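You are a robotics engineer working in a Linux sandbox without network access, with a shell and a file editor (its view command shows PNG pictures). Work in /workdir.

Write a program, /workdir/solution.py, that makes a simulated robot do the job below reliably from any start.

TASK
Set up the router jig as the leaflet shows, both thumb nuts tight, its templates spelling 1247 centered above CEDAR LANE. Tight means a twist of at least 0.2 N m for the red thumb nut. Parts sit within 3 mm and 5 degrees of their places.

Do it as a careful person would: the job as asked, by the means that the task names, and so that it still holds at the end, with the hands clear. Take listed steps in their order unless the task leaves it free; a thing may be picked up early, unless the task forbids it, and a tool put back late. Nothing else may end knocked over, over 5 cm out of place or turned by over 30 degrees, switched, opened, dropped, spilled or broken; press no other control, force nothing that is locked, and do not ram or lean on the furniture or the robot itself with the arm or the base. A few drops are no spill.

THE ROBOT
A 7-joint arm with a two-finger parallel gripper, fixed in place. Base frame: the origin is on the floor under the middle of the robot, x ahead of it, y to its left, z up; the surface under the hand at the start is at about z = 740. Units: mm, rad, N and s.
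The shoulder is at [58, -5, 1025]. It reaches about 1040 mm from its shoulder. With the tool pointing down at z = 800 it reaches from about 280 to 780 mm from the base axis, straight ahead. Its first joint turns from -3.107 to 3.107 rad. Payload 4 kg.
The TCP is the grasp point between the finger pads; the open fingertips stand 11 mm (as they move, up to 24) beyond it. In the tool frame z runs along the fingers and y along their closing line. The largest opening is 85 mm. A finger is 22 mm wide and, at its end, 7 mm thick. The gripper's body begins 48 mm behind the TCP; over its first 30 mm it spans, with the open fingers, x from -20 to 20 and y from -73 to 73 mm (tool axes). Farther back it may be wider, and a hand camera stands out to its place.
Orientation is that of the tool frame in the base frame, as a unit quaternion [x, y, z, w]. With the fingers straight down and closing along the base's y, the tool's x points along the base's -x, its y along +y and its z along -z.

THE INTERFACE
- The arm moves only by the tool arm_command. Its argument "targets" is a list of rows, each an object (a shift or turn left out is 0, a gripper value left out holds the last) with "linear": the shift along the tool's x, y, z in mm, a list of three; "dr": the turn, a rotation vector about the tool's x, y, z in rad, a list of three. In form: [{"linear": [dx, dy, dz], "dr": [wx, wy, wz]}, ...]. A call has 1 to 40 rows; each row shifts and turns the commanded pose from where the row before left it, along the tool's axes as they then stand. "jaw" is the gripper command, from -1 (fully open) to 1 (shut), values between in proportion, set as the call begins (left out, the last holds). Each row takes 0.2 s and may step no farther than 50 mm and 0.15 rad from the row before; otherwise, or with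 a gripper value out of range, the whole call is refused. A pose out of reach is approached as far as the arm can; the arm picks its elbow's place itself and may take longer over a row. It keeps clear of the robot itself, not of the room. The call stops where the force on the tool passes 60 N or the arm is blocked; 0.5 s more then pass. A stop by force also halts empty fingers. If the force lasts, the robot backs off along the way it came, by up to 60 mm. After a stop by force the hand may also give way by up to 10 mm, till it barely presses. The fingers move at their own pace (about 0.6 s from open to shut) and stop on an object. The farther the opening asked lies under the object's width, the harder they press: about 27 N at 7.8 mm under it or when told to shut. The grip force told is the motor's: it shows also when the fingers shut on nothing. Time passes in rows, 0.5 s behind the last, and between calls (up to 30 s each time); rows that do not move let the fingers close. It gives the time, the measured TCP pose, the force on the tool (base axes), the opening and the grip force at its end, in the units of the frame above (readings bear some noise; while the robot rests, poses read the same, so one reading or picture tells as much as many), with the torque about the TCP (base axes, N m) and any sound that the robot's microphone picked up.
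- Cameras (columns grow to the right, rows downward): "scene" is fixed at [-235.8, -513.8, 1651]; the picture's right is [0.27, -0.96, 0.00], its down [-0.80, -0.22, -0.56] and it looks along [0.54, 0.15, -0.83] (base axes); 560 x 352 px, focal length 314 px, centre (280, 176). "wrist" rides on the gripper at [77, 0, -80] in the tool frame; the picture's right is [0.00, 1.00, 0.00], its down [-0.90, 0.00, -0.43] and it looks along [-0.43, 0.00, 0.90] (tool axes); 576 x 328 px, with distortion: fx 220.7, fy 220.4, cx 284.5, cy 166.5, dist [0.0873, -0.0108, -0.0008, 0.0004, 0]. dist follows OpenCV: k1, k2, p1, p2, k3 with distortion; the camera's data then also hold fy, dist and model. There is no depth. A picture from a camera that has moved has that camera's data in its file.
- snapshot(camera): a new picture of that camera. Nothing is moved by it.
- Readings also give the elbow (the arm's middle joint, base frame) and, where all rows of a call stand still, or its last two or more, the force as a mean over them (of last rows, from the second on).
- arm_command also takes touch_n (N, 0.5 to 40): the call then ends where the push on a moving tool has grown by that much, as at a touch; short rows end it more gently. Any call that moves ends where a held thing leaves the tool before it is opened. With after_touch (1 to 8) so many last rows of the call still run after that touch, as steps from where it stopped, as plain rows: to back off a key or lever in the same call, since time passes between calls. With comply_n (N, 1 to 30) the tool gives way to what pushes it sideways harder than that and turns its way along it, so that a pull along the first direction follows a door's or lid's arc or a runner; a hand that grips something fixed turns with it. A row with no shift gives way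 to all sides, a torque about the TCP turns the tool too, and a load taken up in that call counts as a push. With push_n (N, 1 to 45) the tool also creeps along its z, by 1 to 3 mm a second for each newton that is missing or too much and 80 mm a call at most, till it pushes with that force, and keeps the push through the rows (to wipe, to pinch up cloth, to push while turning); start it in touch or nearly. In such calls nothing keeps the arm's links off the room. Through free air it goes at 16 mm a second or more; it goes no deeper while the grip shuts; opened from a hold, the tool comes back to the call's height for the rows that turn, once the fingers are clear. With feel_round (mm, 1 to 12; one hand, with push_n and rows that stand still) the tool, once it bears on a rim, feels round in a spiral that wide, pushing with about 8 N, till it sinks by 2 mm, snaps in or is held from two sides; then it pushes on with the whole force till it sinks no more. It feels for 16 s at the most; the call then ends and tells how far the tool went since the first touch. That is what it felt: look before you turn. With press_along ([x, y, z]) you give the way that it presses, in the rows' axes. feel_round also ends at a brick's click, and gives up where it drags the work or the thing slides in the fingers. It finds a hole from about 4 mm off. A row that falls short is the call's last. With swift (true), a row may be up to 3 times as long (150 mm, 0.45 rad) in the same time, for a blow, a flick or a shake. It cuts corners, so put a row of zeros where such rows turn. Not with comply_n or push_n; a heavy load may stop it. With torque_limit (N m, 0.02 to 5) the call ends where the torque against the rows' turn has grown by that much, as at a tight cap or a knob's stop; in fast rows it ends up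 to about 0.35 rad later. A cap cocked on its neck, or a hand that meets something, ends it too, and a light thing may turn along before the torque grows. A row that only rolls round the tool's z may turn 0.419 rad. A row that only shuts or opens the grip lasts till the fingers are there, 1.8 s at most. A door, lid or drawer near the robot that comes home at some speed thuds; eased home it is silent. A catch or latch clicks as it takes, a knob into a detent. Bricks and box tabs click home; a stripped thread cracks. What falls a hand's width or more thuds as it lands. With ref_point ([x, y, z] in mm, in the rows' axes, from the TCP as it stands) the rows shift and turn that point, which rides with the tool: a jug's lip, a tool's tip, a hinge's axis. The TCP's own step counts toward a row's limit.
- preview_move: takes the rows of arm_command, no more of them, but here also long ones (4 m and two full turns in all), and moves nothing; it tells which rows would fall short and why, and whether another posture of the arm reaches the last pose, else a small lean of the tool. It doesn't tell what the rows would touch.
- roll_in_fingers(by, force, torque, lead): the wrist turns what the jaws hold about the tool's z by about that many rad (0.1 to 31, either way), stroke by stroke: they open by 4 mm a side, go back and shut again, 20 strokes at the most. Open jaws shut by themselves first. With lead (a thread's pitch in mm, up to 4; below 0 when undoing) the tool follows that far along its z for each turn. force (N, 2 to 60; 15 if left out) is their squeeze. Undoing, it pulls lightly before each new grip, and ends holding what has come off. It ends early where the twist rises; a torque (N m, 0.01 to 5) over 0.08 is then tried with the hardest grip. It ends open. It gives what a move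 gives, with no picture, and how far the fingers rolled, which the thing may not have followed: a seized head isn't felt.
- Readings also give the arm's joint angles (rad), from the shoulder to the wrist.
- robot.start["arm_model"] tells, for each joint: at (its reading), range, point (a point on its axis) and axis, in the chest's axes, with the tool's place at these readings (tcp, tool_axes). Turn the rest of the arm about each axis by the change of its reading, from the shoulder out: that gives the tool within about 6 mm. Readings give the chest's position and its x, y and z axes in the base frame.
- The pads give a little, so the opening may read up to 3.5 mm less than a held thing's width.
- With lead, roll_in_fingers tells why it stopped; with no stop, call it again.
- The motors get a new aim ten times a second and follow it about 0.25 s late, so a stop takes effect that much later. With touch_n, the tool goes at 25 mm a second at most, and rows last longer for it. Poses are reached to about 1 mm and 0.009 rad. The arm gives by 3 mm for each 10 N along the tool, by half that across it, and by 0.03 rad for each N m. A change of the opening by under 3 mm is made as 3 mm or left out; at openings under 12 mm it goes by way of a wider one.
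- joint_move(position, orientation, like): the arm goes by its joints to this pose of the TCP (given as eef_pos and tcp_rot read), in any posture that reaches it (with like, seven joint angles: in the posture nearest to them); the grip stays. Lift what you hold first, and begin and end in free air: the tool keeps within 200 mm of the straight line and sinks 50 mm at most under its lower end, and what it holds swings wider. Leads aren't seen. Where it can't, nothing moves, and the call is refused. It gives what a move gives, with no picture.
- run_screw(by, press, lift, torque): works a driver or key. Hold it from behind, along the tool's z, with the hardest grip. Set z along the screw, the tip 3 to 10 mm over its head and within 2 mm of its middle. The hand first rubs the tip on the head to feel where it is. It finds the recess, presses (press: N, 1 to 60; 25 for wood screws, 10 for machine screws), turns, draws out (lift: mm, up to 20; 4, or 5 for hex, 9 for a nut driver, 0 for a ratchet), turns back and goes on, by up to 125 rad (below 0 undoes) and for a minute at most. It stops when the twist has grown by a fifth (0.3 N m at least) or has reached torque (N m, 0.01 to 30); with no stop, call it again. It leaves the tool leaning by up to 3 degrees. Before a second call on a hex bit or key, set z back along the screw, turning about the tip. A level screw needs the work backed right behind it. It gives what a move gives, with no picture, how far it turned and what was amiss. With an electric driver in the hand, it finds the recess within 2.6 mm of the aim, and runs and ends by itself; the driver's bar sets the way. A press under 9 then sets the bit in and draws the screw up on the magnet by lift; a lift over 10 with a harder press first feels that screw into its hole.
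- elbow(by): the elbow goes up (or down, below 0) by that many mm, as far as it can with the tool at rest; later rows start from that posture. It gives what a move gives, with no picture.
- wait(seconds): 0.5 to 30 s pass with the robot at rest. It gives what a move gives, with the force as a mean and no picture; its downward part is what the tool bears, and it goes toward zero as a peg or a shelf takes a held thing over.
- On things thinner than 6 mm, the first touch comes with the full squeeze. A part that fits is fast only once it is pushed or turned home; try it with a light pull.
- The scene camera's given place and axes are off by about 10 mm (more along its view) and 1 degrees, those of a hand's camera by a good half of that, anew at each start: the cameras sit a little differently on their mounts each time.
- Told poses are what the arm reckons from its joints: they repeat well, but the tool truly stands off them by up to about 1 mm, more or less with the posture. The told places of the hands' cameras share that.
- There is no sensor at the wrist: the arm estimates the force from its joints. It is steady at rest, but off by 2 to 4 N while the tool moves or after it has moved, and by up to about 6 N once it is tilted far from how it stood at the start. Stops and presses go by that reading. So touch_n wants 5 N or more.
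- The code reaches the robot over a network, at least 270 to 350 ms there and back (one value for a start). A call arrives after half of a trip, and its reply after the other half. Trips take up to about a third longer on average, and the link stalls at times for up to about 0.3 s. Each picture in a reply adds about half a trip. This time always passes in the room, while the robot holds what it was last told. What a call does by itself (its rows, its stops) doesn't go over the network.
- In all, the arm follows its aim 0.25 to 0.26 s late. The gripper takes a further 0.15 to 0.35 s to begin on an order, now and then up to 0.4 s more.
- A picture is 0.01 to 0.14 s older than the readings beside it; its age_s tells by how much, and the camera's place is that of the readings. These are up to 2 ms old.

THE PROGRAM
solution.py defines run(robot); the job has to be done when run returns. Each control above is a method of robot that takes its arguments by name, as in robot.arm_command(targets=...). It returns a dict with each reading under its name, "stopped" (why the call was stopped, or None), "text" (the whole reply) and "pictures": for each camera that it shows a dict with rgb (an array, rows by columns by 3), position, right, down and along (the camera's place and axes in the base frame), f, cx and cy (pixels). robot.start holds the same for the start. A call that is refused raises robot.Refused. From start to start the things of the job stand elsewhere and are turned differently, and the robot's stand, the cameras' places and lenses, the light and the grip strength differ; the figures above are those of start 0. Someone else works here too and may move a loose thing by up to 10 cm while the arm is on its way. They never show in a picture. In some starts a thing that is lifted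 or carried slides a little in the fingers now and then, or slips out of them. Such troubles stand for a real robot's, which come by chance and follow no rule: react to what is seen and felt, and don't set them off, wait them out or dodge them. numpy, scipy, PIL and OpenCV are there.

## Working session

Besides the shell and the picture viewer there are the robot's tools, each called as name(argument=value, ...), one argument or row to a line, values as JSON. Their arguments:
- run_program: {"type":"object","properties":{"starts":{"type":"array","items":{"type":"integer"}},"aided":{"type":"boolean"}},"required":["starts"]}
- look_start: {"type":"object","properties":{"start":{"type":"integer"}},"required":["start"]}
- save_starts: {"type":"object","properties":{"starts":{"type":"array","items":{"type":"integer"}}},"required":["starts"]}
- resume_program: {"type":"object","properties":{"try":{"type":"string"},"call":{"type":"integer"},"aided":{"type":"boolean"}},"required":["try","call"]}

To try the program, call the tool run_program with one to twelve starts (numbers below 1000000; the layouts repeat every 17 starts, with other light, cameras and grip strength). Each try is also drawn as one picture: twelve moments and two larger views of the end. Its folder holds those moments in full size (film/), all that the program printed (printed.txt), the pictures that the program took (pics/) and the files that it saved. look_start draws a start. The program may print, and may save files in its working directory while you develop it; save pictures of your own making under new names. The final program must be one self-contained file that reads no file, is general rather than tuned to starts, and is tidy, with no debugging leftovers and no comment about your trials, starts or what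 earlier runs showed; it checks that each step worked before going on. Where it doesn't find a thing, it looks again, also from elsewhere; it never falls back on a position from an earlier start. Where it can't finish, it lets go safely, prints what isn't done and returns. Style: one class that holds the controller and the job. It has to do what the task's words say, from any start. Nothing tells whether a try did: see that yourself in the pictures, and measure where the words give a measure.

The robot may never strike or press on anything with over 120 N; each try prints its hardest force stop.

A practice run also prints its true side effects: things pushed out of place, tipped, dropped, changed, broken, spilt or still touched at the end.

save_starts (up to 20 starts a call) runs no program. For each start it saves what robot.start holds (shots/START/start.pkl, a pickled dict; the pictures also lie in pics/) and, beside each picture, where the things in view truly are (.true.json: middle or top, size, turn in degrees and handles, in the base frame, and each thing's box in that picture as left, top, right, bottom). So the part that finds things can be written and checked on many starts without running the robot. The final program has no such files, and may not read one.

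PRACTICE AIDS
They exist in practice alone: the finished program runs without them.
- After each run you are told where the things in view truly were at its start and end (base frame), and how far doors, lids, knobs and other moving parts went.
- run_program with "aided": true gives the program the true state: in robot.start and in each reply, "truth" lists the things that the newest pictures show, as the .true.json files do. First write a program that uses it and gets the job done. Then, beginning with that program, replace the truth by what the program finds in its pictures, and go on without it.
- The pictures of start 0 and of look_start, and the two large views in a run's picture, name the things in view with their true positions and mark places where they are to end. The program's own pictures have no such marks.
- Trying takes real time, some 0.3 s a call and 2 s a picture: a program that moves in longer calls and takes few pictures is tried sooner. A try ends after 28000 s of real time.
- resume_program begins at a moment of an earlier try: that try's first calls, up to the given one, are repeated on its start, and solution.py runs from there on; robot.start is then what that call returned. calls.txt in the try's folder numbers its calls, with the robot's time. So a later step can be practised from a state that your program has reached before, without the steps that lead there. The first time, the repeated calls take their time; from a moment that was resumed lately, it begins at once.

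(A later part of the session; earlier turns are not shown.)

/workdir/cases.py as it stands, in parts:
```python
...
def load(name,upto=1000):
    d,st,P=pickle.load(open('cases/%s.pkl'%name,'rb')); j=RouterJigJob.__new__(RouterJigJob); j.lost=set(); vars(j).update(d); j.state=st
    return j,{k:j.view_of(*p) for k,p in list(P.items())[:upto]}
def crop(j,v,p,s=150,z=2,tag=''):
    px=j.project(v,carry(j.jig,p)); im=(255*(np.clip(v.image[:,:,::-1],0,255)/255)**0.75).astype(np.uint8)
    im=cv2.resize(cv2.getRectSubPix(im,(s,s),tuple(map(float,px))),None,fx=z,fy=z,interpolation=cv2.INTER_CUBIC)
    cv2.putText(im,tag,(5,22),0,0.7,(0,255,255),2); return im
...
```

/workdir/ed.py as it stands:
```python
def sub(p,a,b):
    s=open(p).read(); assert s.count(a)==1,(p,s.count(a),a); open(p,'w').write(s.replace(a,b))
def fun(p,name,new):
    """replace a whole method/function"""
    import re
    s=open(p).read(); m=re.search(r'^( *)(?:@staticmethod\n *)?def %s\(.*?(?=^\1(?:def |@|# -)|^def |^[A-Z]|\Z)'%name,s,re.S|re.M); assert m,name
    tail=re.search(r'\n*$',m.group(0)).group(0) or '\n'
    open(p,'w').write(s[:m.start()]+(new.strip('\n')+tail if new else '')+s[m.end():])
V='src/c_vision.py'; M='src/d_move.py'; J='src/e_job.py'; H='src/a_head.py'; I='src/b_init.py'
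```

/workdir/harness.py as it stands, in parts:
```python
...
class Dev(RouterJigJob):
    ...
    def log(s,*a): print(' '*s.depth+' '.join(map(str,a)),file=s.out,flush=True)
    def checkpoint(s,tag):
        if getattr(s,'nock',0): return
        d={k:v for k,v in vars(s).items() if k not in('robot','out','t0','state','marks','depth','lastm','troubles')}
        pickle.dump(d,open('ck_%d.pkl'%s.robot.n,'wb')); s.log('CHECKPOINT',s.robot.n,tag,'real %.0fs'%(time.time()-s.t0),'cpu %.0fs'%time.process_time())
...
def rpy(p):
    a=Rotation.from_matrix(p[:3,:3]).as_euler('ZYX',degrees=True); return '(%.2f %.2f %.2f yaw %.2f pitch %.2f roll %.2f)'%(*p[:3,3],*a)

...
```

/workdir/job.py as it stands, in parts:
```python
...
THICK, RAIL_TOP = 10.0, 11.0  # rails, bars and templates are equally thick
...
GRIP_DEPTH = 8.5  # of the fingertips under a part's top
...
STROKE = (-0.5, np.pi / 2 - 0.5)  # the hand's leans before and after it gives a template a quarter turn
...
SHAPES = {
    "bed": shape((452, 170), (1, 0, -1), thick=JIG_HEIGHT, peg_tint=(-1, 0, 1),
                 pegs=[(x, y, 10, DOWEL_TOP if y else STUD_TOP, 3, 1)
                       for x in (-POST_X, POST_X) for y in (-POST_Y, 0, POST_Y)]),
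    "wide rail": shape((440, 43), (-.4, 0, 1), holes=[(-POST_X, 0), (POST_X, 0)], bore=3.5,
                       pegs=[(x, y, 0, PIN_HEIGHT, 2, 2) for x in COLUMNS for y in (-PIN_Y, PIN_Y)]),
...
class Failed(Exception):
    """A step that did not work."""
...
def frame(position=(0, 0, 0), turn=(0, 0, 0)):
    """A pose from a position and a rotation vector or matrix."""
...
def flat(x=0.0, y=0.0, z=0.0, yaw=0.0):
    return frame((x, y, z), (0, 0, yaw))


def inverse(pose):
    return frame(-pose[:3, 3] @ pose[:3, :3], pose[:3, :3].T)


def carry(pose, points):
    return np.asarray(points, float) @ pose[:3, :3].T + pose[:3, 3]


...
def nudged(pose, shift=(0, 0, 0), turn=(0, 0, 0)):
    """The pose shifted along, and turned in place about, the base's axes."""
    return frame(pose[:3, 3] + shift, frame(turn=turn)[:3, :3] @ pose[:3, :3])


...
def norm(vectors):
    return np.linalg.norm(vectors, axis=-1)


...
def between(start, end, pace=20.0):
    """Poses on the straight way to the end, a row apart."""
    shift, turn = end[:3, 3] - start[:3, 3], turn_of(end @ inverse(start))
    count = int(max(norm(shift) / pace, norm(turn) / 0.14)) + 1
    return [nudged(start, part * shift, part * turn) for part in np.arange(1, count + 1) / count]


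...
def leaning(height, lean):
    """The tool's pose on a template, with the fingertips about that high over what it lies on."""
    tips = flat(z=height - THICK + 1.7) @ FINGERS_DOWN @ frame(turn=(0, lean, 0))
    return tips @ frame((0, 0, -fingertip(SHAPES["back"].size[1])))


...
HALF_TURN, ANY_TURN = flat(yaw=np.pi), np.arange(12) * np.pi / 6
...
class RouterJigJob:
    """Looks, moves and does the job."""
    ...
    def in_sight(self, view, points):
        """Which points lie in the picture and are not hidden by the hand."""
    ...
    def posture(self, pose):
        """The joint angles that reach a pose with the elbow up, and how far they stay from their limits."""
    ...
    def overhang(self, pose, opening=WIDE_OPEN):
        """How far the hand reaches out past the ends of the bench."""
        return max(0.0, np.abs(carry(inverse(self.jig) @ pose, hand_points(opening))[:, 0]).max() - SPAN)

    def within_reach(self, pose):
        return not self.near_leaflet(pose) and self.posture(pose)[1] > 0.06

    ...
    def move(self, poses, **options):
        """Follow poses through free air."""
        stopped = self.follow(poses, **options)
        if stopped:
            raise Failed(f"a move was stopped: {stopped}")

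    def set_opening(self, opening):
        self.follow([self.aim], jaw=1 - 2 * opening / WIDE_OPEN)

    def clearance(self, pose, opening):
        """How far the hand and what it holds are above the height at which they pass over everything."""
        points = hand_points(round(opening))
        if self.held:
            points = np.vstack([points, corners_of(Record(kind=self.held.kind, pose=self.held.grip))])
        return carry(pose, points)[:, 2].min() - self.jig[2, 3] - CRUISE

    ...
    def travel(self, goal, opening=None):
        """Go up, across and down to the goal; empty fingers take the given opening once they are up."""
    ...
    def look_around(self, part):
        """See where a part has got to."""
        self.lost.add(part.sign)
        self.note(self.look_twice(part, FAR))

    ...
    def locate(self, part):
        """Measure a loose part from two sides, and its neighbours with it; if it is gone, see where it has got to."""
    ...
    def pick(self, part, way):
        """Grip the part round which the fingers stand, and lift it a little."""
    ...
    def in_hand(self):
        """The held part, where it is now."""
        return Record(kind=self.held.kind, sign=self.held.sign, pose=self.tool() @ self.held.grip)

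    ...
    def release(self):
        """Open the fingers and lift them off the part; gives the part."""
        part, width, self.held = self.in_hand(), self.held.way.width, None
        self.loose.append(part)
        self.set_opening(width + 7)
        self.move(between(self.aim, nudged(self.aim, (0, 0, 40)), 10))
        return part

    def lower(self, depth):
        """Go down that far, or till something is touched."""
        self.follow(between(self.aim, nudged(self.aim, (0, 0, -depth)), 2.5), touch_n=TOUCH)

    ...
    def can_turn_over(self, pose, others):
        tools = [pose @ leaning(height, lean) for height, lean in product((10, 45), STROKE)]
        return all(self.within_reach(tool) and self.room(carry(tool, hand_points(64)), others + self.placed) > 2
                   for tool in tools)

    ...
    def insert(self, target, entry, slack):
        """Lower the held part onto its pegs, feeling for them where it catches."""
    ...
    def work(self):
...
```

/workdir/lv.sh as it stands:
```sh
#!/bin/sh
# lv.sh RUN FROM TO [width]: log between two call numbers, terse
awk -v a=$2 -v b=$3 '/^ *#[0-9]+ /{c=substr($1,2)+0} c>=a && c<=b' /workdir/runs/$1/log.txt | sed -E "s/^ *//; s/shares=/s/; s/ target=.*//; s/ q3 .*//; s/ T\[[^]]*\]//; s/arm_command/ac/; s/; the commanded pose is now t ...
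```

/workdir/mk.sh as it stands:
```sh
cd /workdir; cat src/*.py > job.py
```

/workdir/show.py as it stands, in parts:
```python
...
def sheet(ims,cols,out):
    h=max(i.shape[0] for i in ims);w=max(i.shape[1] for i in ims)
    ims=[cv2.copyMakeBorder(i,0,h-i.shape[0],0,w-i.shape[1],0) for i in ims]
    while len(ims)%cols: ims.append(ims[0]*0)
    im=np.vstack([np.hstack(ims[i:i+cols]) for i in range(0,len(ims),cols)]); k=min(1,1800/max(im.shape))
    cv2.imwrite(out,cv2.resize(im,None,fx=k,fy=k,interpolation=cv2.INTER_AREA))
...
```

```bash
cd /workdir; ./lv.sh 027_start371 222 275 200
```

```text
#223 506s ac[1]  -> [359.8, -464.8, 850.3] F[0.5, 1.5, 0.3] w0.0
#224 508s ac[5] {jaw: -1.0} -> [364.7, -472.5, 999.3] F[1.3, 0.8, 1.0] w84.8
#226 510s ac[3]  -> [288.9, -521.6, 999.8] F[0.9, 1.5, 1.0] w84.8
< find  <back 2 (256.93 -515.08 762.33 y-140.62 t5.07)> 
#228 518s ac[5]  -> [263.0, -528.3, 838.9] F[1.2, 0.4, 0.8] w84.8
#230 520s ac[3]  -> [179.6, -560.3, 839.3] F[1.8, 1.2, 1.1] w84.8
< locate   (215.09 -32.79 -9.17 yaw 162.40 pitch -19.06 roll 13.58)
< plan  <hold=(-0.00 -0.00 11.68 y180.00 t180.00) opening=62 depth=8.50 cost=0.05> 
#232 523s ac[1]  -> [178.5, -561.1, 846.2] F[0.9, 0.7, 0.8] w84.8
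#233 525s ac[6] {jaw: -0.46} -> [256.2, -515.9, 810.2] F[0.1, 0.6, 0.8] w62.0
< fit back <(256.47 -515.73 759.07 y-142.39 t0.00) score=0.93 s[0.93 1.   0.  ]> 
#235 527s ac[2]  -> [255.9, -516.0, 787.1] F[0.6, 1.3, 1.3] w62.0
#236 529s ac[6] {touch_n: 6.0} -> [257.2, -515.0, 771.0] F[1.3, 1.0, 1.0] w62.0
#237 531s ac[1] {jaw: 1.0} -> [257.1, -515.1, 771.6] F[1.4, 1.1, 0.9] w54.1
#238 532s ac[4]  -> [256.7, -515.7, 786.2] F[1.1, 0.4, -1.6] w54.1
> recover []
> set_aside []
#239 534s ac[4]  -> [256.4, -515.4, 848.7] F[0.8, 0.7, -0.4] w54.1
#240 537s joint_move  -> [349.4, -214.3, 848.4] F[0.6, 0.0, 0.2] w54.1
#241 538s ac[3]  -> [348.9, -214.5, 799.0] F[0.2, 1.1, 0.0] w54.1
#242 542s ac[15] {touch_n: 6.0} -> [349.0, -214.6, 771.5] F[0.0, 0.8, 1.2] w54.1
TEXT stopped in row 14: TOUCH
#243 544s ac[1] {jaw: -0.44} -> [349.1, -214.6, 771.5] F[0.0, 1.0, 0.5] w61.7
#244 545s ac[5]  -> [349.0, -214.0, 811.5] F[0.3, 0.2, -0.5] w61.7
< release  <back 2 (348.43 -215.26 758.97 y-134.46 t0.26)> 
< set_aside  <back 2 (348.43 -215.26 758.97 y-134.46 t0.26)> 
> turn_over [<back 2 (348.43 -215.26 758.97 y-134.46 t0.26)>]
#245 547s ac[4]  -> [349.3, -214.2, 846.8] F[1.6, -0.1, 0.1] w61.7
#246 550s joint_move  -> [342.7, -212.6, 848.8] F[0.6, 0.6, 1.1] w61.7
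#247 551s ac[3] {jaw: -1.0} -> [342.0, -212.1, 838.9] F[0.7, 0.7, 0.6] w85.1
#249 553s ac[3]  -> [287.9, -284.4, 839.1] F[0.3, 1.4, -0.3] w85.1
< locate   (-16.05 -183.92 -20.65 yaw 0.53 pitch 0.01 roll 0.00)
#251 556s ac[3]  -> [288.7, -284.7, 861.2] F[0.9, -0.4, -0.2] w85.1
#252 565s joint_move  -> [328.4, -235.7, 861.3] F[0.7, 1.1, 1.2] w85.1
#253 566s ac[4] {jaw: -0.46} -> [328.4, -236.1, 807.3] F[0.4, 0.3, 1.3] w62.4
< fit back <(348.81 -215.75 758.21 y-134.51 t0.00) score=0.00 s[0. 0. 0.]> 
FAILED in turn_over : it is not seen under the hand
FAILED in recover : it is not seen under the hand
#255 569s ac[5]  -> [328.3, -236.2, 874.9] F[0.6, 1.6, 2.0] w62.4
#256 573s joint_move  -> [512.9, -372.9, 874.0] F[0.6, 0.0, -0.2] w62.4
#257 574s ac[1] {jaw: -1.0} -> [512.0, -373.2, 863.7] F[1.1, 0.2, -0.5] w85.1
#259 577s ac[3]  -> [569.1, -303.8, 864.1] F[1.1, 1.2, 0.2] w85.1
< find  <back 2 (348.81 -215.75 758.21 y-134.51 t0.00)> 
#261 580s ac[7]  -> [408.1, -146.2, 839.3] F[0.8, -0.1, -1.2] w85.1
#263 582s ac[3]  -> [353.7, -217.8, 838.8] F[0.8, 0.7, -0.2] w85.1
< locate   (-16.14 -184.05 -19.77 yaw 0.60 pitch 0.01 roll 0.00)
< plan  <hold=(0.00 0.00 11.68 y0.00 t180.00) opening=62 depth=8.50 cost=0.00> 
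#265 584s ac[1]  -> [354.9, -218.0, 846.6] F[0.9, 0.7, -0.4] w85.1
#266 586s ac[5] {jaw: -0.46} -> [348.9, -215.2, 810.3] F[0.1, 1.2, -0.1] w62.4
< fit back <(348.71 -215.73 759.09 y-134.38 t0.00) score=1.00 s[1. 1. 0.]> 
#268 588s ac[2]  -> [348.3, -215.4, 787.5] F[0.4, 0.9, 0.4] w62.4
#269 590s ac[6] {touch_n: 6.0} -> [349.3, -216.1, 771.2] F[0.8, 0.7, -0.5] w62.4
#270 592s ac[1] {jaw: 1.0} -> [349.3, -216.0, 771.7] F[1.8, -0.2, 1.4] w0.0
TEXT mean force: [1.08, 0.32, 0.92] | stopped in row 1: the held thing left the tool
#271 594s ac[1] {jaw: -0.46} -> [348.9, -215.9, 772.1] F[0.1, 0.8, -0.5] w62.0
FAILED in pick : the fingers did not close on it
#272 596s ac[4]  -> [349.5, -216.3, 844.6] F[1.8, 1.3, -0.2] w62.0
#273 598s ac[7] {jaw: -1.0} -> [569.3, -303.5, 863.4] F[0.4, 1.1, -1.1] w84.8
#275 600s ac[3]  -> [511.7, -372.9, 864.3] F[0.6, 0.8, -0.6] w84.8
```

```bash
cd /workdir; ./lv.sh 027_start371 270 312 200 | grep -v "^#.*ac\[[0-9]*\]  ->" | head -70; grep -c "left the tool" runs/023_*/log.txt; grep -h -B2 "left the tool" runs/023_*/log.txt runs/025_*/log.txt | grep -v "^--" | cut -c1-150 | head -50
```

```text
#270 592s ac[1] {jaw: 1.0} -> [349.3, -216.0, 771.7] F[1.8, -0.2, 1.4] w0.0
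TEXT mean force: [1.08, 0.32, 0.92] | stopped in row 1: the held thing left the tool
#271 594s ac[1] {jaw: -0.46} -> [348.9, -215.9, 772.1] F[0.1, 0.8, -0.5] w62.0
FAILED in pick : the fingers did not close on it
#273 598s ac[7] {jaw: -1.0} -> [569.3, -303.5, 863.4] F[0.4, 1.1, -1.1] w84.8
< find  <back 2 (348.71 -215.73 759.09 y-134.38 t0.00)> 
#282 623s joint_move  -> [408.6, -212.4, 853.2] F[1.1, 1.9, -1.2] w84.8
#284 634s joint_move  -> [288.4, -218.8, 853.1] F[0.8, 0.0, 0.4] w84.8
> look_around [<back 2 (348.71 -215.73 759.09 y-134.38 t0.00)>]
#286 641s joint_move  -> [354.1, -218.7, 923.0] F[-0.1, 1.3, 0.0] w84.8
< find  <back 2 (293.14 -238.61 757.98 y-137.13 t0.00)> 
< locate   (39.25 -206.96 -20.03 yaw -2.46 pitch 0.01 roll 0.00)
< plan  <hold=(0.00 0.00 11.68 y0.00 t180.00) opening=62 depth=8.50 cost=0.00> 
#299 661s ac[5] {jaw: -0.46} -> [292.8, -238.7, 810.5] F[0.4, 0.5, -0.4] w62.0
< fit back <(293.50 -238.46 758.84 y-137.37 t0.00) score=1.00 s[1. 1. 0.]> 
#302 665s ac[6] {touch_n: 6.0} -> [295.0, -238.5, 770.8] F[1.3, -0.1, -0.2] w62.0
#303 667s ac[1] {jaw: 1.0} -> [294.5, -238.3, 770.7] F[1.2, 0.3, 0.2] w54.1
> recover []
> set_aside []
#306 676s ac[15] {touch_n: 6.0} -> [349.6, -214.7, 770.8] F[1.7, 0.3, 0.6] w54.1
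TEXT stopped in row 14: TOUCH
#307 677s ac[1] {jaw: -0.44} -> [349.6, -214.7, 770.8] F[1.8, 0.5, 0.1] w61.7
< release  <back 2 (349.02 -215.29 758.94 y-134.31 t0.12)> 
< set_aside  <back 2 (349.02 -215.29 758.94 y-134.31 t0.12)> 
> turn_over [<back 2 (349.02 -215.29 758.94 y-134.31 t0.12)>]
#310 683s joint_move  -> [407.9, -145.7, 850.0] F[1.0, 0.5, -1.0] w61.7
#311 685s ac[3] {jaw: -1.0} -> [408.7, -145.8, 838.8] F[1.4, 0.7, -1.2] w85.1
runs/023_start202/log.txt:6
runs/023_start203/log.txt:0
runs/023_start204/log.txt:6
runs/023_start205/log.txt:0
runs/023_start207/log.txt:0
runs/023_start210/log.txt:0
runs/023_start213/log.txt:6
runs/023_start214/log.txt:0
  > line_up [(467.54 -356.92 789.91 y-135.00 t0.02), 32.00]
     #57 172s arm_command[12]  -> [467.2, -356.7, 839.9] F[-0.7, -0.4, -0.7] T[0.14, -0.13, 0.05] w32.6 q3 0.00 q7 1.51 
        TEXT stopped in row 12: the held thing left the tool; the commanded pose is now the measured one
   FAILED in line_up : a move was stopped: stopped in row 12: the held thing left the tool; the commanded pose is now the measured one
  FAILED in insert : a move was stopped: stopped in row 12: the held thing left the tool; the commanded pose is now the measured one
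     #525 1629s arm_command[4]  -> [203.0, -603.6, 848.4] F[-0.3, 0.8, -2.7] T[-0.18, -0.06, -0.1] w54.0 q3 -0.04 q7 -2.24 
     #526 1632s joint_move  -> [233.7, -588.6, 848.8] F[0.6, 0.9, -0.5] T[-0.28, 0.0, -0.05] w35.1 q3 -0.04 q7 -2.00 
        TEXT stopped: the held thing left the tool; the commanded pose is now the measured one
   FAILED in line_up : a move was stopped: the held thing left the tool; the commanded pose is now the measured one
  FAILED in insert : a move was stopped: the held thing left the tool; the commanded pose is now the measured one
     #324 1148s joint_move  -> [461.5, -346.3, 848.7] F[0.7, 0.4, 0.9] T[-0.07, 0.26, 0.01] w53.1 q3 -0.00 q7 1.50 
     #325 1149s arm_command[2]  -> [461.3, -346.0, 845.5] F[-0.4, 0.3, 0.1] T[-0.07, 0.02, 0.09] w0.0 q3 -0.00 q7 1.49 
        TEXT stopped in row 1: the held thing left the tool; the commanded pose is now the measured one
   FAILED in line_up : a move was stopped: stopped in row 1: the held thing left the tool; the commanded pose is now the measured one
  FAILED in insert : a move was stopped: stopped in row 1: the held thing left the tool; the commanded pose is now the measured one
     #347 1185s joint_move  -> [435.8, -371.5, 848.4] F[-0.8, -0.3, -1.0] T[-0.06, -0.13, 0.13] w53.9 q3 -0.01 q7 1.57 
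     #348 1186s arm_command[2]  -> [435.3, -371.6, 826.6] F[1.1, 0.4, -0.4] T[-0.11, 0.22, 0.2] w0.0 q3 -0.01 q7 1.57 
        TEXT stopped in row 2: the held thing left the tool; the commanded pose is now the measured one
   FAILED in line_up : a move was stopped: stopped in row 2: the held thing left the tool; the commanded pose is now the measured one
  FAILED in insert : a move was stopped: stopped in row 2: the held thing left the tool; the commanded pose is now the measured one
     #325 1081s arm_command[6]  -> [511.8, -111.3, 849.6] F[-0.8, 1.6, -1.9] T[-0.23, -0.04, -0.1] w53.9 q3 0.12 q7 1.10 
     #326 1084s joint_move  -> [392.1, -416.6, 849.4] F[0.1, 0.6, -0.4] T[0.08, 0.26, -0.07] w26.1 q3 -0.01 q7 1.68 
        TEXT stopped: the held thing left the tool; the commanded pose is now the measured one
   FAILED in line_up : a move was stopped: the held thing left the tool; the commanded pose is now the measured one
  FAILED in insert : a move was stopped: the held thing left the tool; the commanded pose is now the measured one
     #521 1449s arm_command[6]  -> [76.7, -783.0, 869.1] F[-1.3, 0.6, -2.2] T[-0.37, 0.03, 0.06] w53.9 q3 0.04 q7 -0.98 
     #522 1450s joint_move  -> [78.7, -781.5, 867.3] F[-0.1, 0.2, -3.3] T[-0.09, 0.15, -0.02] w20.0 q3 0.04 q7 -0.98 
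        TEXT heard: thud | stopped: the held thing left the tool; the commanded pose is now the measured one
   FAILED in line_up : a move was stopped: the held thing left the tool; the commanded pose is now the measured one
  FAILED in insert : a move was stopped: the held thing left the tool; the commanded pose is now the measured one
  > line_up [(417.63 -281.64 799.79 y-134.97 t0.03), 10.00]
     #647 1363s arm_command[8]  -> [400.4, -294.6, 836.4] F[-0.6, 1.9, -1.0] T[-0.3, 0.09, 0.14] w0.0 q3 0.01 q7 1.01 
        TEXT stopped in row 1: the held thing left the tool; the commanded pose is now the measured one
   FAILED in line_up : a move was stopped: stopped in row 1: the held thing left the tool; the commanded pose is now the measured one
  FAILED in insert : a move was stopped: stopped in row 1: the held thing left the tool; the commanded pose is now the measured one
```

```bash
cd /workdir; python3 - <<'E'
from ed import *
fun(J,'turn_over','''
    def turn_over(self, part):
        """Turn a template face up where it lies, in two strokes by way of its long edge."""
        self.locate(part)
        others = [other for other in self.loose if other is not part]
        spot = max((part.pose, part.pose @ HALF_TURN), key=lambda pose: self.can_turn_over(pose, others))
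        breadth, length = SHAPES[part.kind].size
        way = Record(width=length, opening=length + 8, depth=GRIP_DEPTH)
        for height in (THICK / 2, breadth / 2):
            self.travel(spot @ leaning(height + 30, STROKE[0]), way.opening)
            self.lower(30)
            self.pick(part, way)
            self.move(between(self.aim, spot @ leaning(40, STROKE[1])))
            self.lower(31)
            part = self.release()
        self.look_around(part)
''')
E
sh mk.sh
```

```text
(no output)
```

resume_program(
  try="025_start371",
  call=222,
)

```text
start 371: the program ran to its end; ended at 656 s after 76 calls; force stops 0; side effects: none; picture: runs/028_start371/film.png
truly, at the start (base frame, mm): router jig bed middle [467.0, -357.0, 775.0], turned -135.0 degrees; narrow pin rail middle [312.0, -179.0, 764.0], turned -134.0 degrees; wide pin rail middle [349.0, -215.0, 764.0], turned -134.0 degrees; narrow pin rail middle [385.0, -250.0, 764.0], turned -134.0 degrees; clamp bar middle [763.0, -151.0, 753.0], turned 135.0 degrees; clamp bar middle [222.0, -713.0, 753.0], turned -67.0 degrees; number one template middle [653.0, -40.0, 753.0], turned -135.0 degrees; number two template middle [193.0, -500.0, 753.0], turned -135.0 degrees; number four template middle [552.0, -25.0, 753.0], turned -135.0 degrees; number seven template middle [108.0, -585.0, 753.0], turned -135.0 degrees; letter c template middle [93.0, -484.0, 753.0], turned -135.0 degrees; letter e template middle [625.0, 86.0, 753.0], turned -129.0 degrees; letter d template middle [233.0, -564.0, 753.0], turned 89.0 degrees; letter a template middle [669.0, -142.0, 753.0], turned -135.0 degrees; letter r template middle [135.0, -442.0, 753.0], turned -135.0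 degrees; letter l template middle [595.0, 18.0, 753.0], turned -135.0 degrees
truly, at the end (base frame, mm): router jig bed middle [467.0, -357.0, 775.0], turned -135.0 degrees; narrow pin rail middle [425.0, -314.0, 787.0], turned -135.0 degrees; wide pin rail middle [468.0, -358.0, 787.0], turned -135.0 degrees; narrow pin rail middle [510.0, -399.0, 787.0], turned -135.0 degrees; clamp bar middle [613.0, -212.0, 794.0], turned 45.0 degrees; clamp bar middle [323.0, -502.0, 794.0], turned 45.0 degrees; number one template middle [533.0, -346.0, 794.0], turned -135.0 degrees; number two template middle [508.0, -372.0, 794.0], turned -135.0 degrees; number four template middle [552.0, -25.0, 753.0], turned -135.0 degrees; number seven template middle [108.0, -585.0, 753.0], turned -135.0 degrees; letter c template middle [93.0, -484.0, 753.0], turned -135.0 degrees; letter e template middle [625.0, 86.0, 753.0], turned -129.0 degrees; letter d template middle [233.0, -565.0, 753.0], turned 88.0 degrees; letter a template middle [669.0, -142.0, 753.0], turned -135.0 degrees; letter r template middle [135.0, -442.0, 753.0], turned -135.0 degrees; letter l template middle [595.0, 18.0, 753.0], turned -135.0 degrees
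done digit 2
```

```bash
cd /workdir; ./lv.sh 028_start371 244 300 160 | head -60
```

```text
#244 544s ac[5]  -> [349.5, -214.4, 810.5] F[0.4, 0.8, -0.3] w61.7
< release  <back 2 (348.21 -214.93 759.20 y-134.61 t0.13)> 
< set_aside  <back 2 (348.21 -214.93 759.20 y-134.61 t0.13)> 
> turn_over [<back 2 (348.21 -214.93 759.20 y-134.61 t0.13)>]
#245 546s ac[4]  -> [348.9, -214.2, 847.1] F[0.4, 1.1, 0.6] w61.7
#246 548s joint_move  -> [342.7, -212.2, 848.4] F[0.6, 0.6, -0.2] w61.7
#247 550s ac[3] {jaw: -1.0} -> [341.7, -212.0, 839.3] F[0.8, 0.8, 0.6] w85.1
#249 552s ac[3]  -> [288.0, -283.9, 839.4] F[0.5, 1.1, 0.9] w85.1
< locate   (-15.87 -184.70 -19.99 yaw 0.33 pitch 0.01 roll 0.00)
#251 554s ac[3]  -> [288.6, -283.8, 860.4] F[0.2, 2.1, 0.4] w85.1
#252 564s joint_move  -> [341.3, -222.2, 861.7] F[0.9, 1.7, 1.2] w85.1
#253 566s ac[5] {jaw: -0.46} -> [341.4, -222.0, 802.8] F[0.7, 0.9, 0.7] w62.4
#254 569s ac[13] {touch_n: 6.0} -> [341.3, -222.4, 773.9] F[-0.4, 1.3, 2.0] w62.4
#255 571s ac[1] {jaw: 1.0} -> [341.3, -222.3, 773.7] F[-0.4, 1.4, 1.9] w54.1
#256 573s ac[4]  -> [341.2, -222.0, 788.6] F[0.5, 1.3, 1.6] w54.1
#257 576s ac[12]  -> [361.3, -202.4, 800.7] F[1.5, -0.9, -2.4] w54.1
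#258 580s ac[13] {touch_n: 6.0} -> [361.2, -202.3, 775.3] F[0.4, -1.1, -1.5] w54.1
TEXT stopped in row 13: TOUCH
#259 581s ac[1] {jaw: -0.44} -> [361.1, -202.2, 775.3] F[0.1, -1.1, -2.4] w61.7
#260 583s ac[5]  -> [361.2, -202.3, 815.2] F[1.2, -1.6, -2.5] w61.7
< release  <back 2 (350.77 -212.88 765.58 y71.01 t90.19)> 
#261 585s ac[8]  -> [360.6, -202.9, 944.5] F[1.0, -2.2, -2.4] w61.7
#262 591s joint_move  -> [341.3, -222.3, 947.3] F[0.6, 0.8, 1.1] w61.7
#263 593s ac[8]  -> [341.2, -222.1, 815.3] F[0.6, 0.5, 1.1] w61.7
#264 597s ac[13] {touch_n: 6.0} -> [341.1, -222.2, 785.7] F[1.7, 1.4, 1.1] w61.1
#265 599s ac[1] {jaw: 1.0} -> [341.1, -222.5, 785.9] F[1.6, 1.4, 1.2] w54.1
#266 600s ac[4]  -> [340.9, -222.5, 800.9] F[0.9, 1.8, 1.3] w54.1
#267 604s ac[12]  -> [361.4, -202.9, 801.3] F[0.6, -1.8, -3.1] w54.1
#268 607s ac[13] {touch_n: 6.0} -> [361.0, -202.5, 770.0] F[1.7, -1.6, -2.2] w54.1
#269 609s ac[1] {jaw: -0.44} -> [361.0, -202.5, 770.0] F[1.5, -1.5, -2.2] w61.7
#270 610s ac[5]  -> [360.7, -202.3, 809.9] F[0.7, -2.2, -3.0] w61.7
< release  <back 2 (346.74 -216.92 756.31 y45.35 t179.94)> 
> look_around [<back 2 (346.74 -216.92 756.31 y45.35 t179.94)>]
#271 613s ac[6]  -> [360.7, -202.8, 898.4] F[0.6, -1.2, -1.9] w61.7
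#272 616s joint_move  -> [406.7, -148.1, 920.7] F[1.6, 0.7, -1.6] w61.1
#273 618s ac[1] {jaw: -1.0} -> [406.7, -148.0, 920.7] F[1.7, 0.5, -1.7] w85.1
#275 620s ac[3]  -> [352.0, -219.8, 920.3] F[1.3, -0.2, -0.4] w85.1
< find  <digit 2 (347.01 -217.09 759.00 y-134.61 t0.00)> 
#277 624s ac[4]  -> [407.2, -147.6, 838.7] F[1.6, 0.1, -0.5] w85.1
#279 626s ac[3]  -> [351.6, -219.9, 839.2] F[1.3, 0.0, 0.0] w85.1
< locate   (-13.65 -184.35 -19.71 yaw 0.29 pitch 0.01 roll 0.00)
< plan  <hold=(0.00 0.00 11.68 y0.00 t180.00) opening=62 depth=8.50 cost=0.34
#281 628s ac[1]  -> [352.5, -219.3, 846.6] F[0.8, 0.7, -0.6] w85.1
#282 630s ac[5] {jaw: -0.46} -> [346.9, -217.2, 811.0] F[0.1, 0.0, 0.1] w62.4
< fit digit <(347.01 -216.96 759.16 y-134.75 t0.00) score=1.00 s[1. 1. 0.]> 
#284 632s ac[2]  -> [346.9, -216.4, 787.5] F[2.0, -0.7, 0.1] w62.4
#285 634s ac[6] {touch_n: 6.0} -> [346.8, -217.5, 771.1] F[1.0, -0.5, 0.1] w62.4
#286 636s ac[1] {jaw: 1.0} -> [346.9, -217.6, 771.3] F[1.2, -0.6, 0.2] w54.1
#287 637s ac[4]  -> [346.8, -217.6, 786.2] F[0.2, 0.5, 0.3] w54.1
#288 641s ac[15]  -> [506.3, -372.4, 826.6] F[1.0, 0.8, 0.0] w54.1
< fit digit <(506.69 -372.14 814.37 y-134.75 t0.37) score=0.80 s[0.8 1.  0. ]> 
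< check_grip   grip (-0.57 0.16 -12.70 yaw 0.01 pitch 0.49 roll 0.00) in jig (-17.33 38.35 35.05 yaw 0.23 pitch 0.39 roll -0.04)
#290 644s ac[5]  -> [506.6, -372.1, 826.9] F[0.2, 1.6, -0.1] w54.1
#291 646s ac[5]  -> [506.6, -372.0, 827.7] F[0.6, 0.8, 0.1] w54.1
#292 648s ac[7] {touch_n: 6.0} -> [507.0, -371.9, 812.5] F[0.7, 0.2, 0.0] w54.1
#293 649s ac[1] {jaw: -0.44} -> [507.1, -372.0, 812.7] F[0.7, 0.4, 0.4] w61.7
#294 651s ac[5]  -> [506.9, -372.1, 852.7] F[0.6, 0.1, 0.4] w61.7
< release  <digit 2 (507.49 -371.62 799.80 y-134.81 t0.38)> 
< insert  <digit 2 (507.49 -371.62 799.80 y-134.81 t0.38)> 
< find  <digit 2 (507.49 -371.62 799.80 y-134.81 t0.38)> 
```

View /workdir/runs/028_start371/film.png

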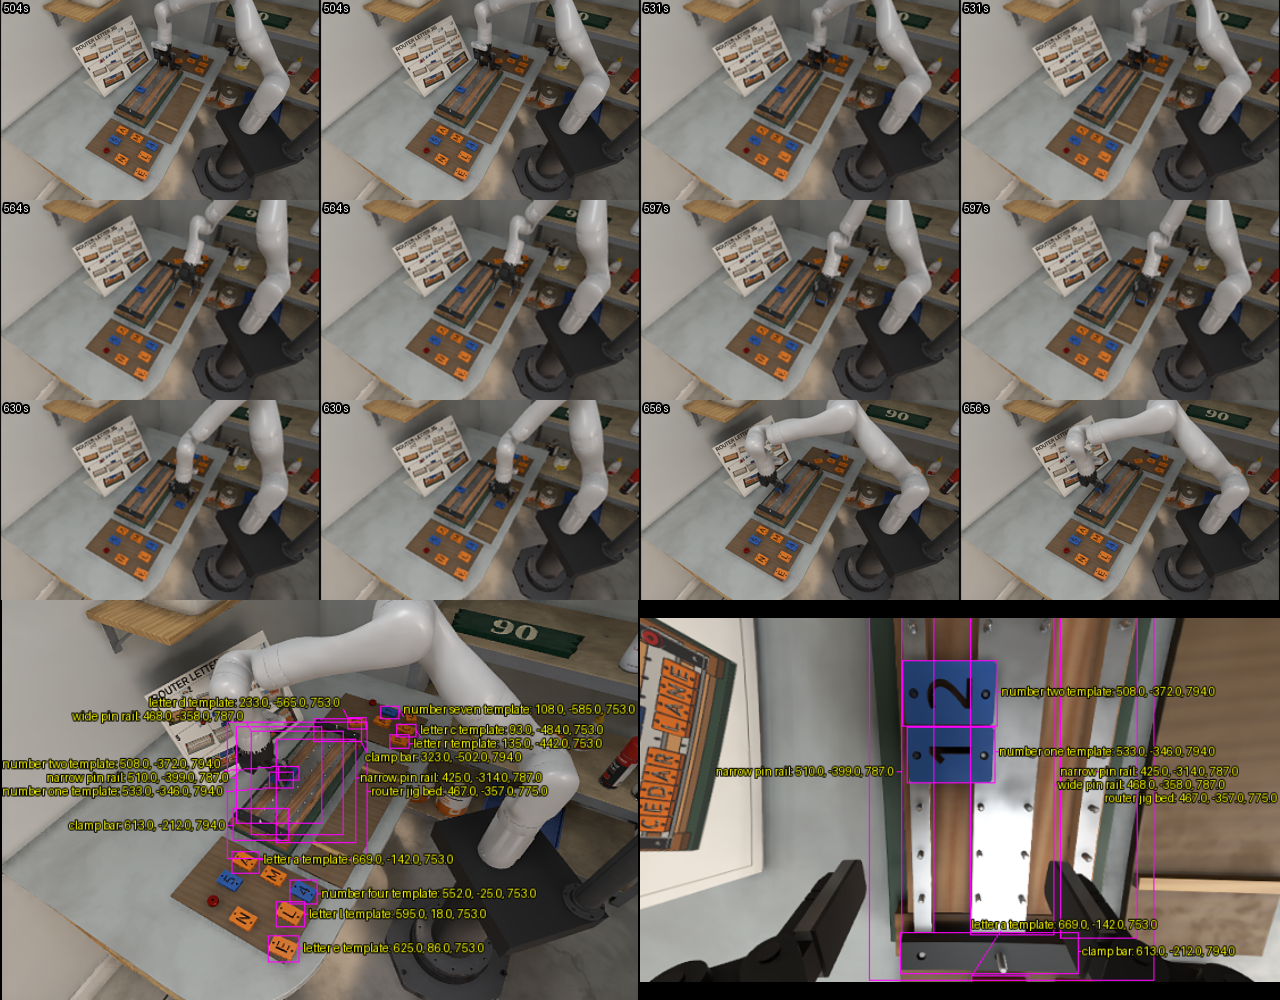

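```bash
cd /workdir; cat > t40.py <<'E'
from cases import *
from show import sheet
A=[]
for name in ['340_124','347_82','348_215','351_58','353_162','354_114']:
    j,V=load(name,3); print(name,list(V),j.held and j.held.kind)
    for k,v in list(V.items())[:2]:
        im=(255*(np.clip(v.image[:,:,::-1],0,255)/255)**0.75).astype(np.uint8); cv2.putText(im,'%s %d'%(name,k),(5,22),0,0.7,(0,255,255),2); A.append(im)
sheet(A,3,'v/a.png')
E
python3 t40.py
```

```text
340_124 [128, 130, 132] narrow rail
347_82 [85, 87, 90] narrow rail
348_215 [217, 219, 221] clamp bar
351_58 [62, 64, 66] wide rail
353_162 [164, 166, 168] clamp bar
354_114 [117, 119, 122] narrow rail
```

View /workdir/v/a.png

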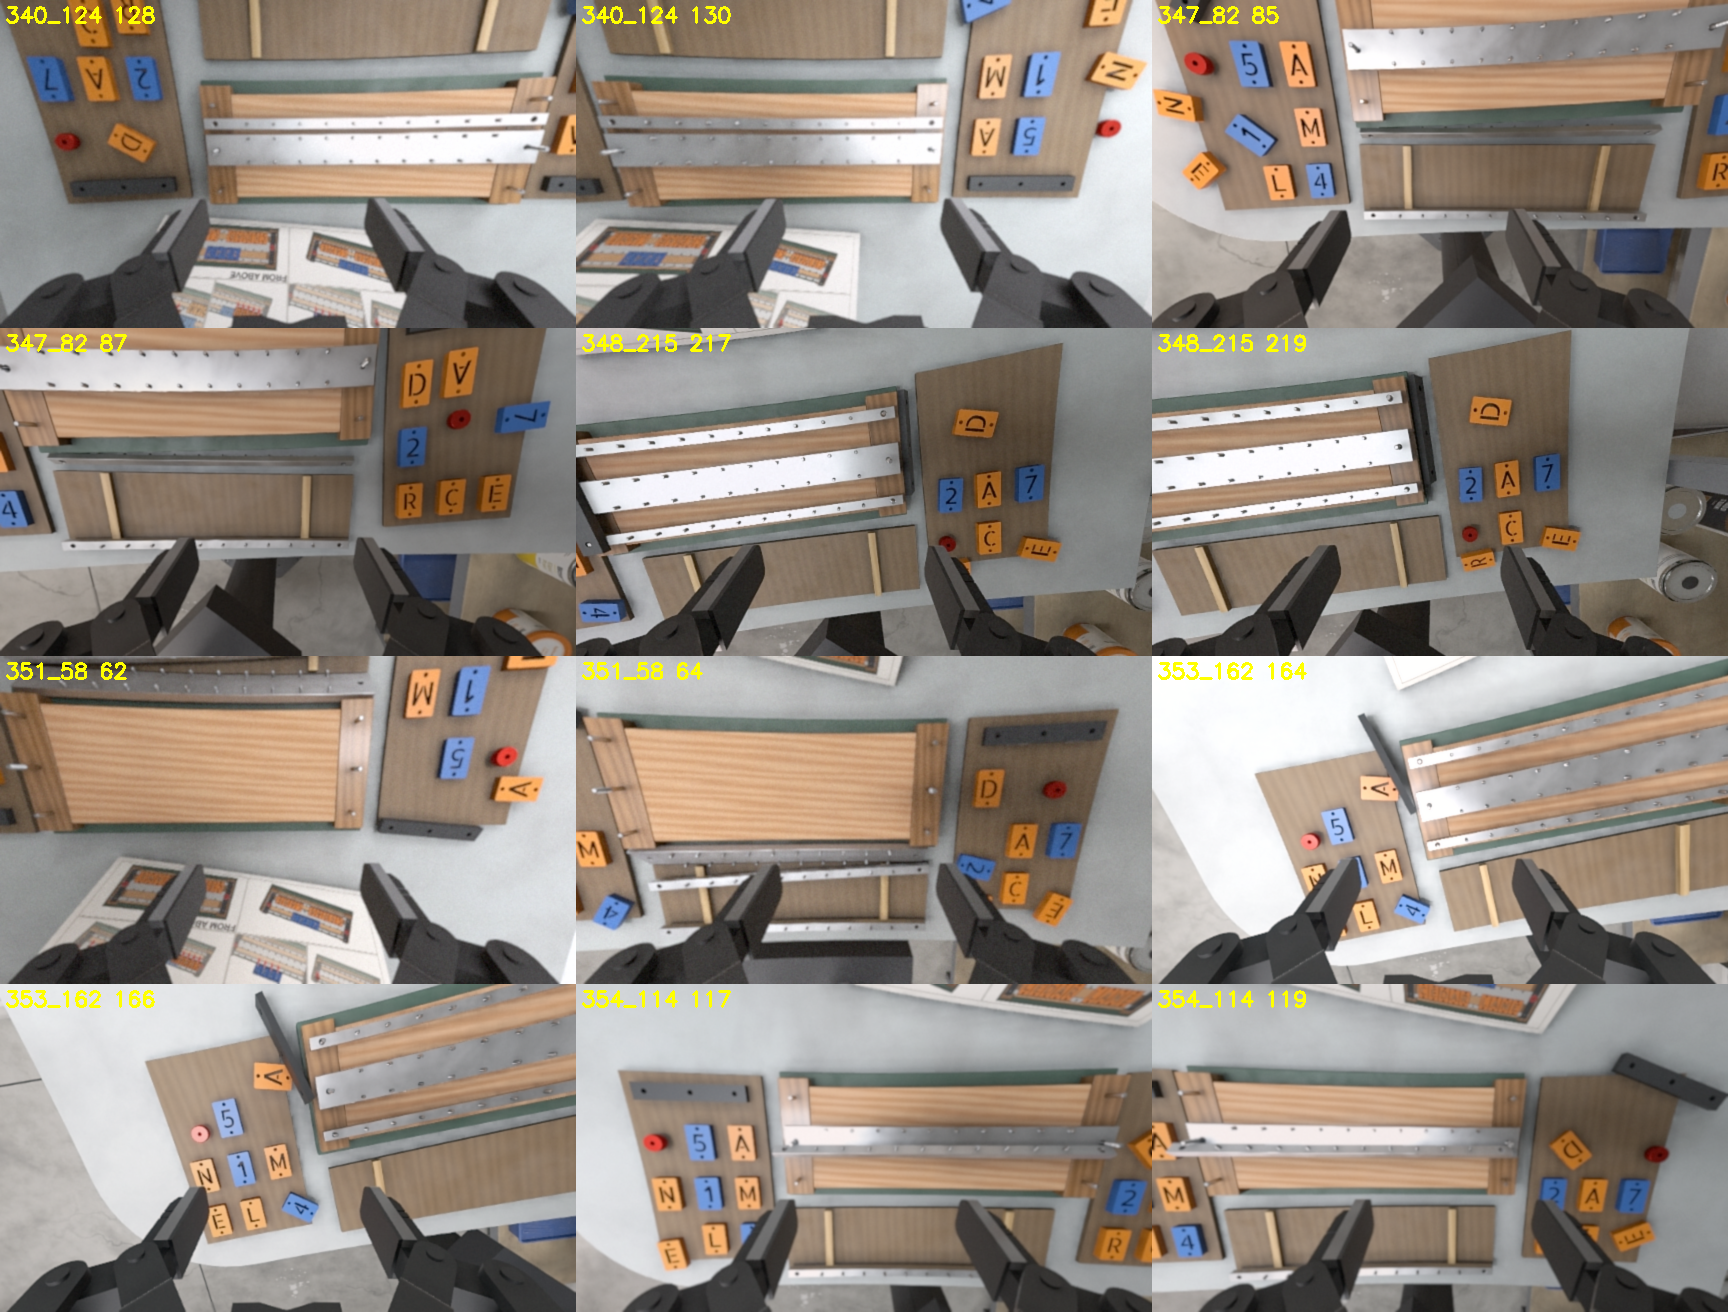

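```bash
cd /workdir; cat > t43.py <<'E'
from cases import *
from show import sheet
A=[]
for name,pts in [('347_82',[(-205,-108),(205,-108)]),('351_58',[(-205,-105),(205,-105)]),('354_114',[(-205,-15),(205,-15)]),('348_215',[(240,-30),(240,40)]),('353_162',[(-245,50),(-260,120)])]:
    j,V=load(name); print(name,len(V),rpy(inverse(j.jig)@j.in_hand().pose))
    for p in pts:
        g=np.array([*p,-20. if name!='354_114' else 15]); w=carry(j.jig,g)
        vs=sorted((k2 for k2 in V if j.in_sight(V[k2],w+np.array([(20,20,0),(-20,-20,0),(20,-20,0),(-20,20,0)])).all()),key=lambda k2:norm((j.eye(V[k2])[:3,3]-w)*(1,1,0.7)))[:3]
        A+=[crop(j,V[k2],g,100,3,'%s %d'%(name[:3],k2)) for k2 in (vs+vs+vs)[:3]]
sheet(A,6,'v/a.png')
E
python3 t43.py
```

```text
347_82 52 (-4.44 -92.46 57.17 yaw 178.14 pitch 0.13 roll 0.19)
351_58 56 (0.08 15.26 59.11 yaw -180.00 pitch 0.20 roll 0.56)
354_114 44 (-4.23 47.25 58.75 yaw -179.81 pitch 0.08 roll 0.04)
348_215 46 (208.90 3.84 57.65 yaw -98.47 pitch 0.07 roll -0.05)
353_162 55 (-227.91 13.02 59.72 yaw -101.82 pitch 1.92 roll 1.86)
```

View /workdir/v/a.png

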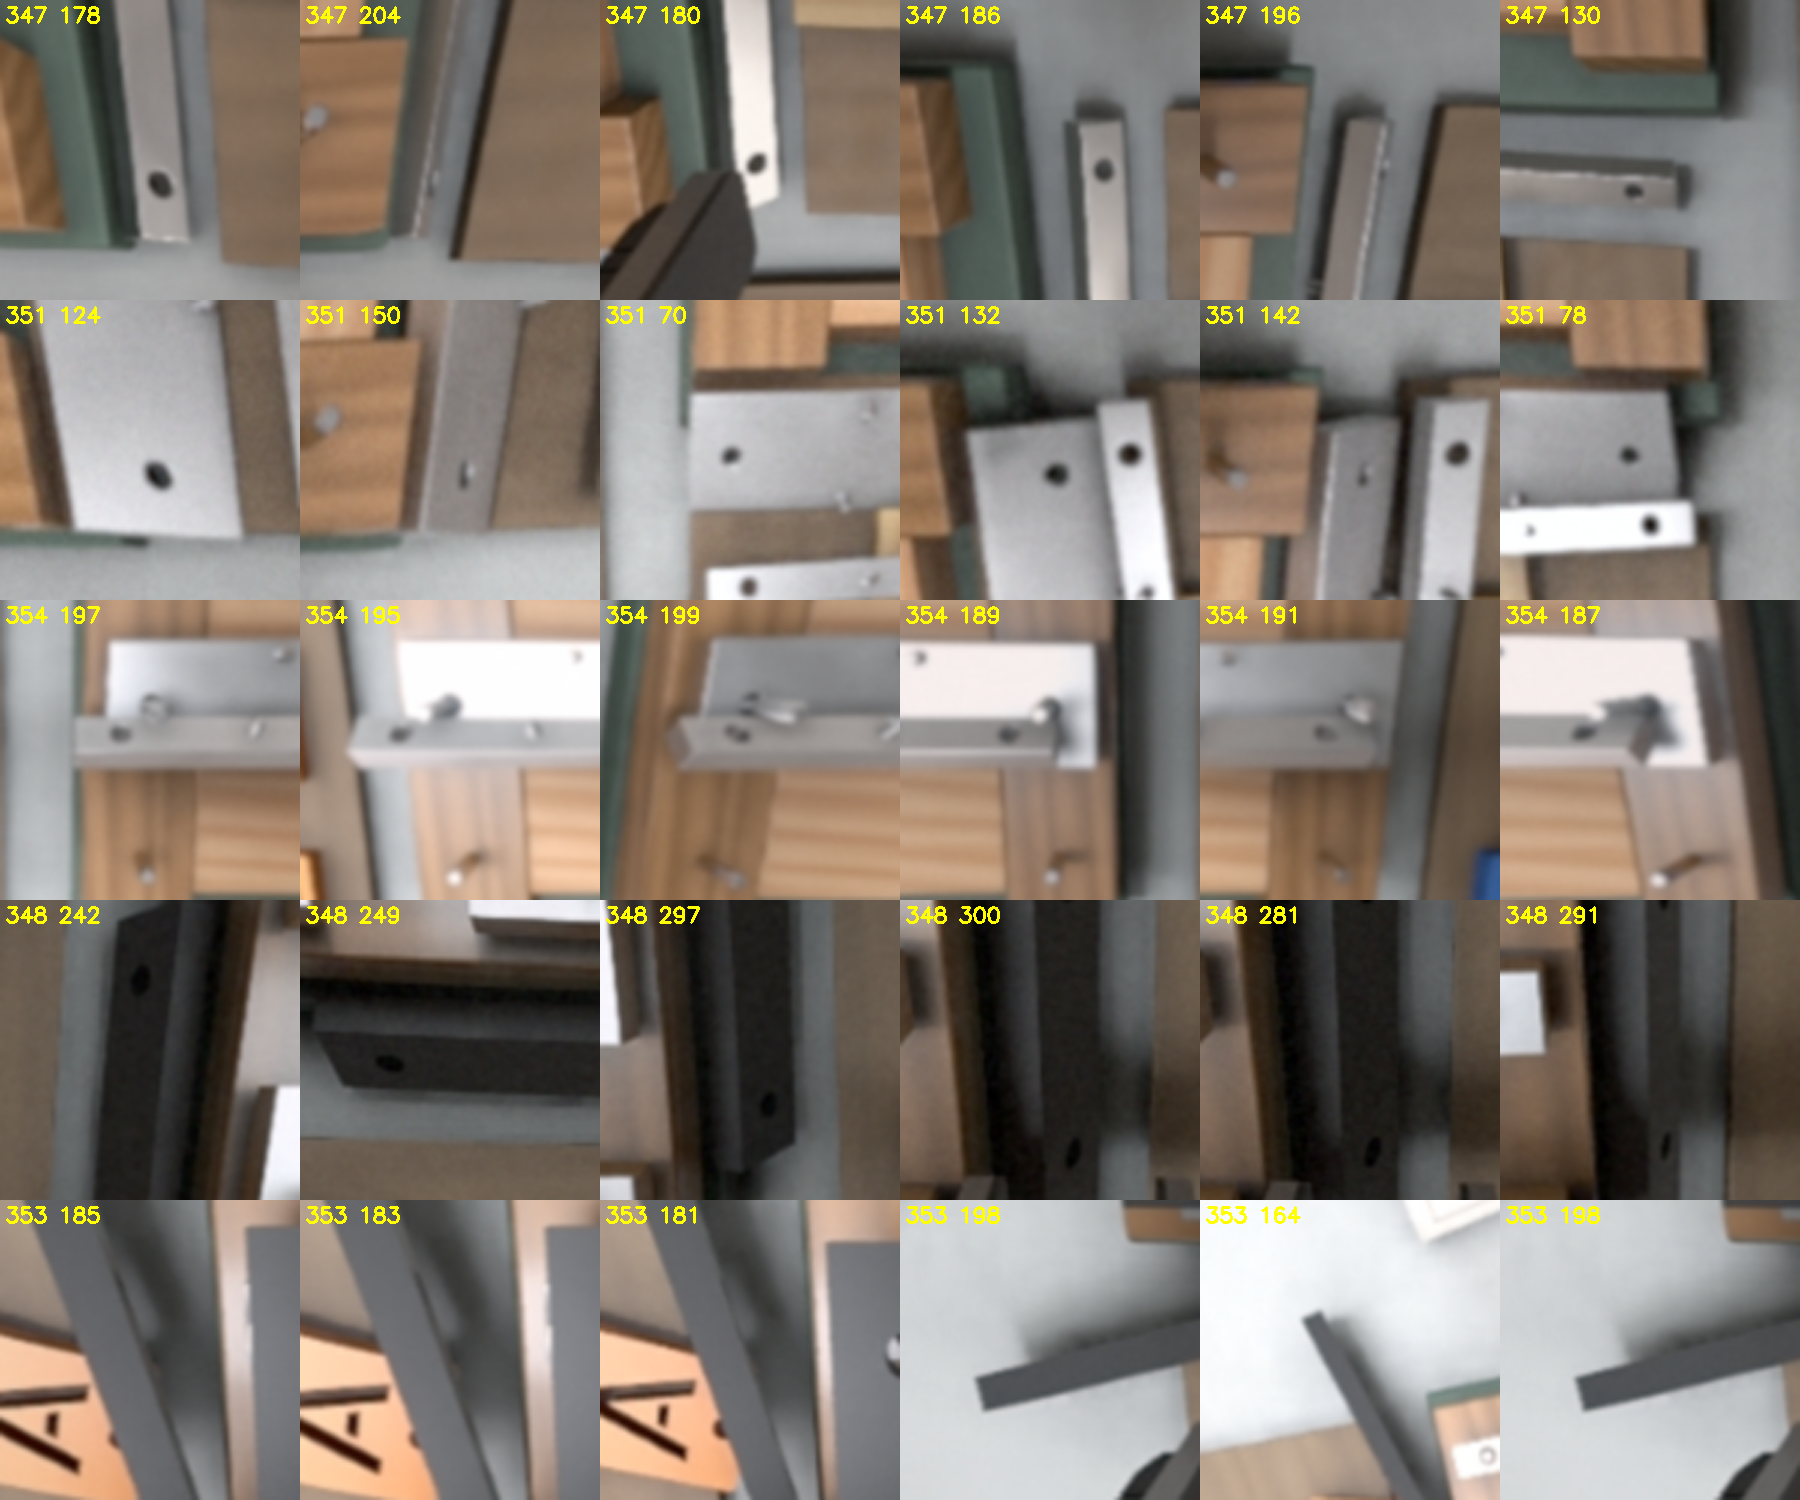

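```bash
cd /workdir; cat > stress2.py <<'E'
"""dev only: lets templates fall from a tipped hand, so that many land face down"""
from stress import *
class Tip(Stress):
    chance=1; skip=('thumb nut',)
    def steps(s):
        S=RouterJigJob.steps(); r=np.random.default_rng(int(abs(s.jig[0,3]*1000))%100000); T=[x for x in S if x.sign]
        keep=sorted(r.choice(len(T),5,replace=False)); return [x for x in S if not x.sign]+[T[k] for k in keep]
    def check_all(s,steps): pass
    def line_up(s,target,entry):
        if s.todrop:
            s.todrop=False; w=s.held.way.width
            for _ in range(200):
                p=flat(s.rng.uniform(-330,330),s.rng.uniform(-130,60),0,s.rng.uniform(0,6.3)); p[2,3]=62 if abs(p[0,3])<270 and p[1,3]>-130 else 30
                mid=s.jig@p@FINGERS_DOWN@frame(turn=(0,1.75,0)); mid=nudged(mid,(0,0,max(0,-s.clearance(mid,w))))
                if s.posture(mid)[1]>0.25 and s.within_reach(mid) and not s.overhang(mid) and abs(s.posture(mid)[0][4])<1.5: break
            s.travel(mid); s.checkpoint('drop')
            s.set_opening(w+5); s.set_opening(0)
            s.log('DROP',s.held.kind,s.held.sign,rpy(inverse(s.jig)@mid@s.held.grip),'v 0')
            raise Failed('dropped on purpose')
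        Dev.line_up(s,target,entry)
E
cat > solution.py <<'E'
import sys; sys.path.insert(0,'/workdir')
from stress2 import *
def run(robot):
    j=Tip(robot)
    try: j.work()
    except Exception: traceback.print_exc(file=j.out); traceback.print_exc(limit=-2)
    j.checkpoint('end')
E
```

```text
(no output)
```

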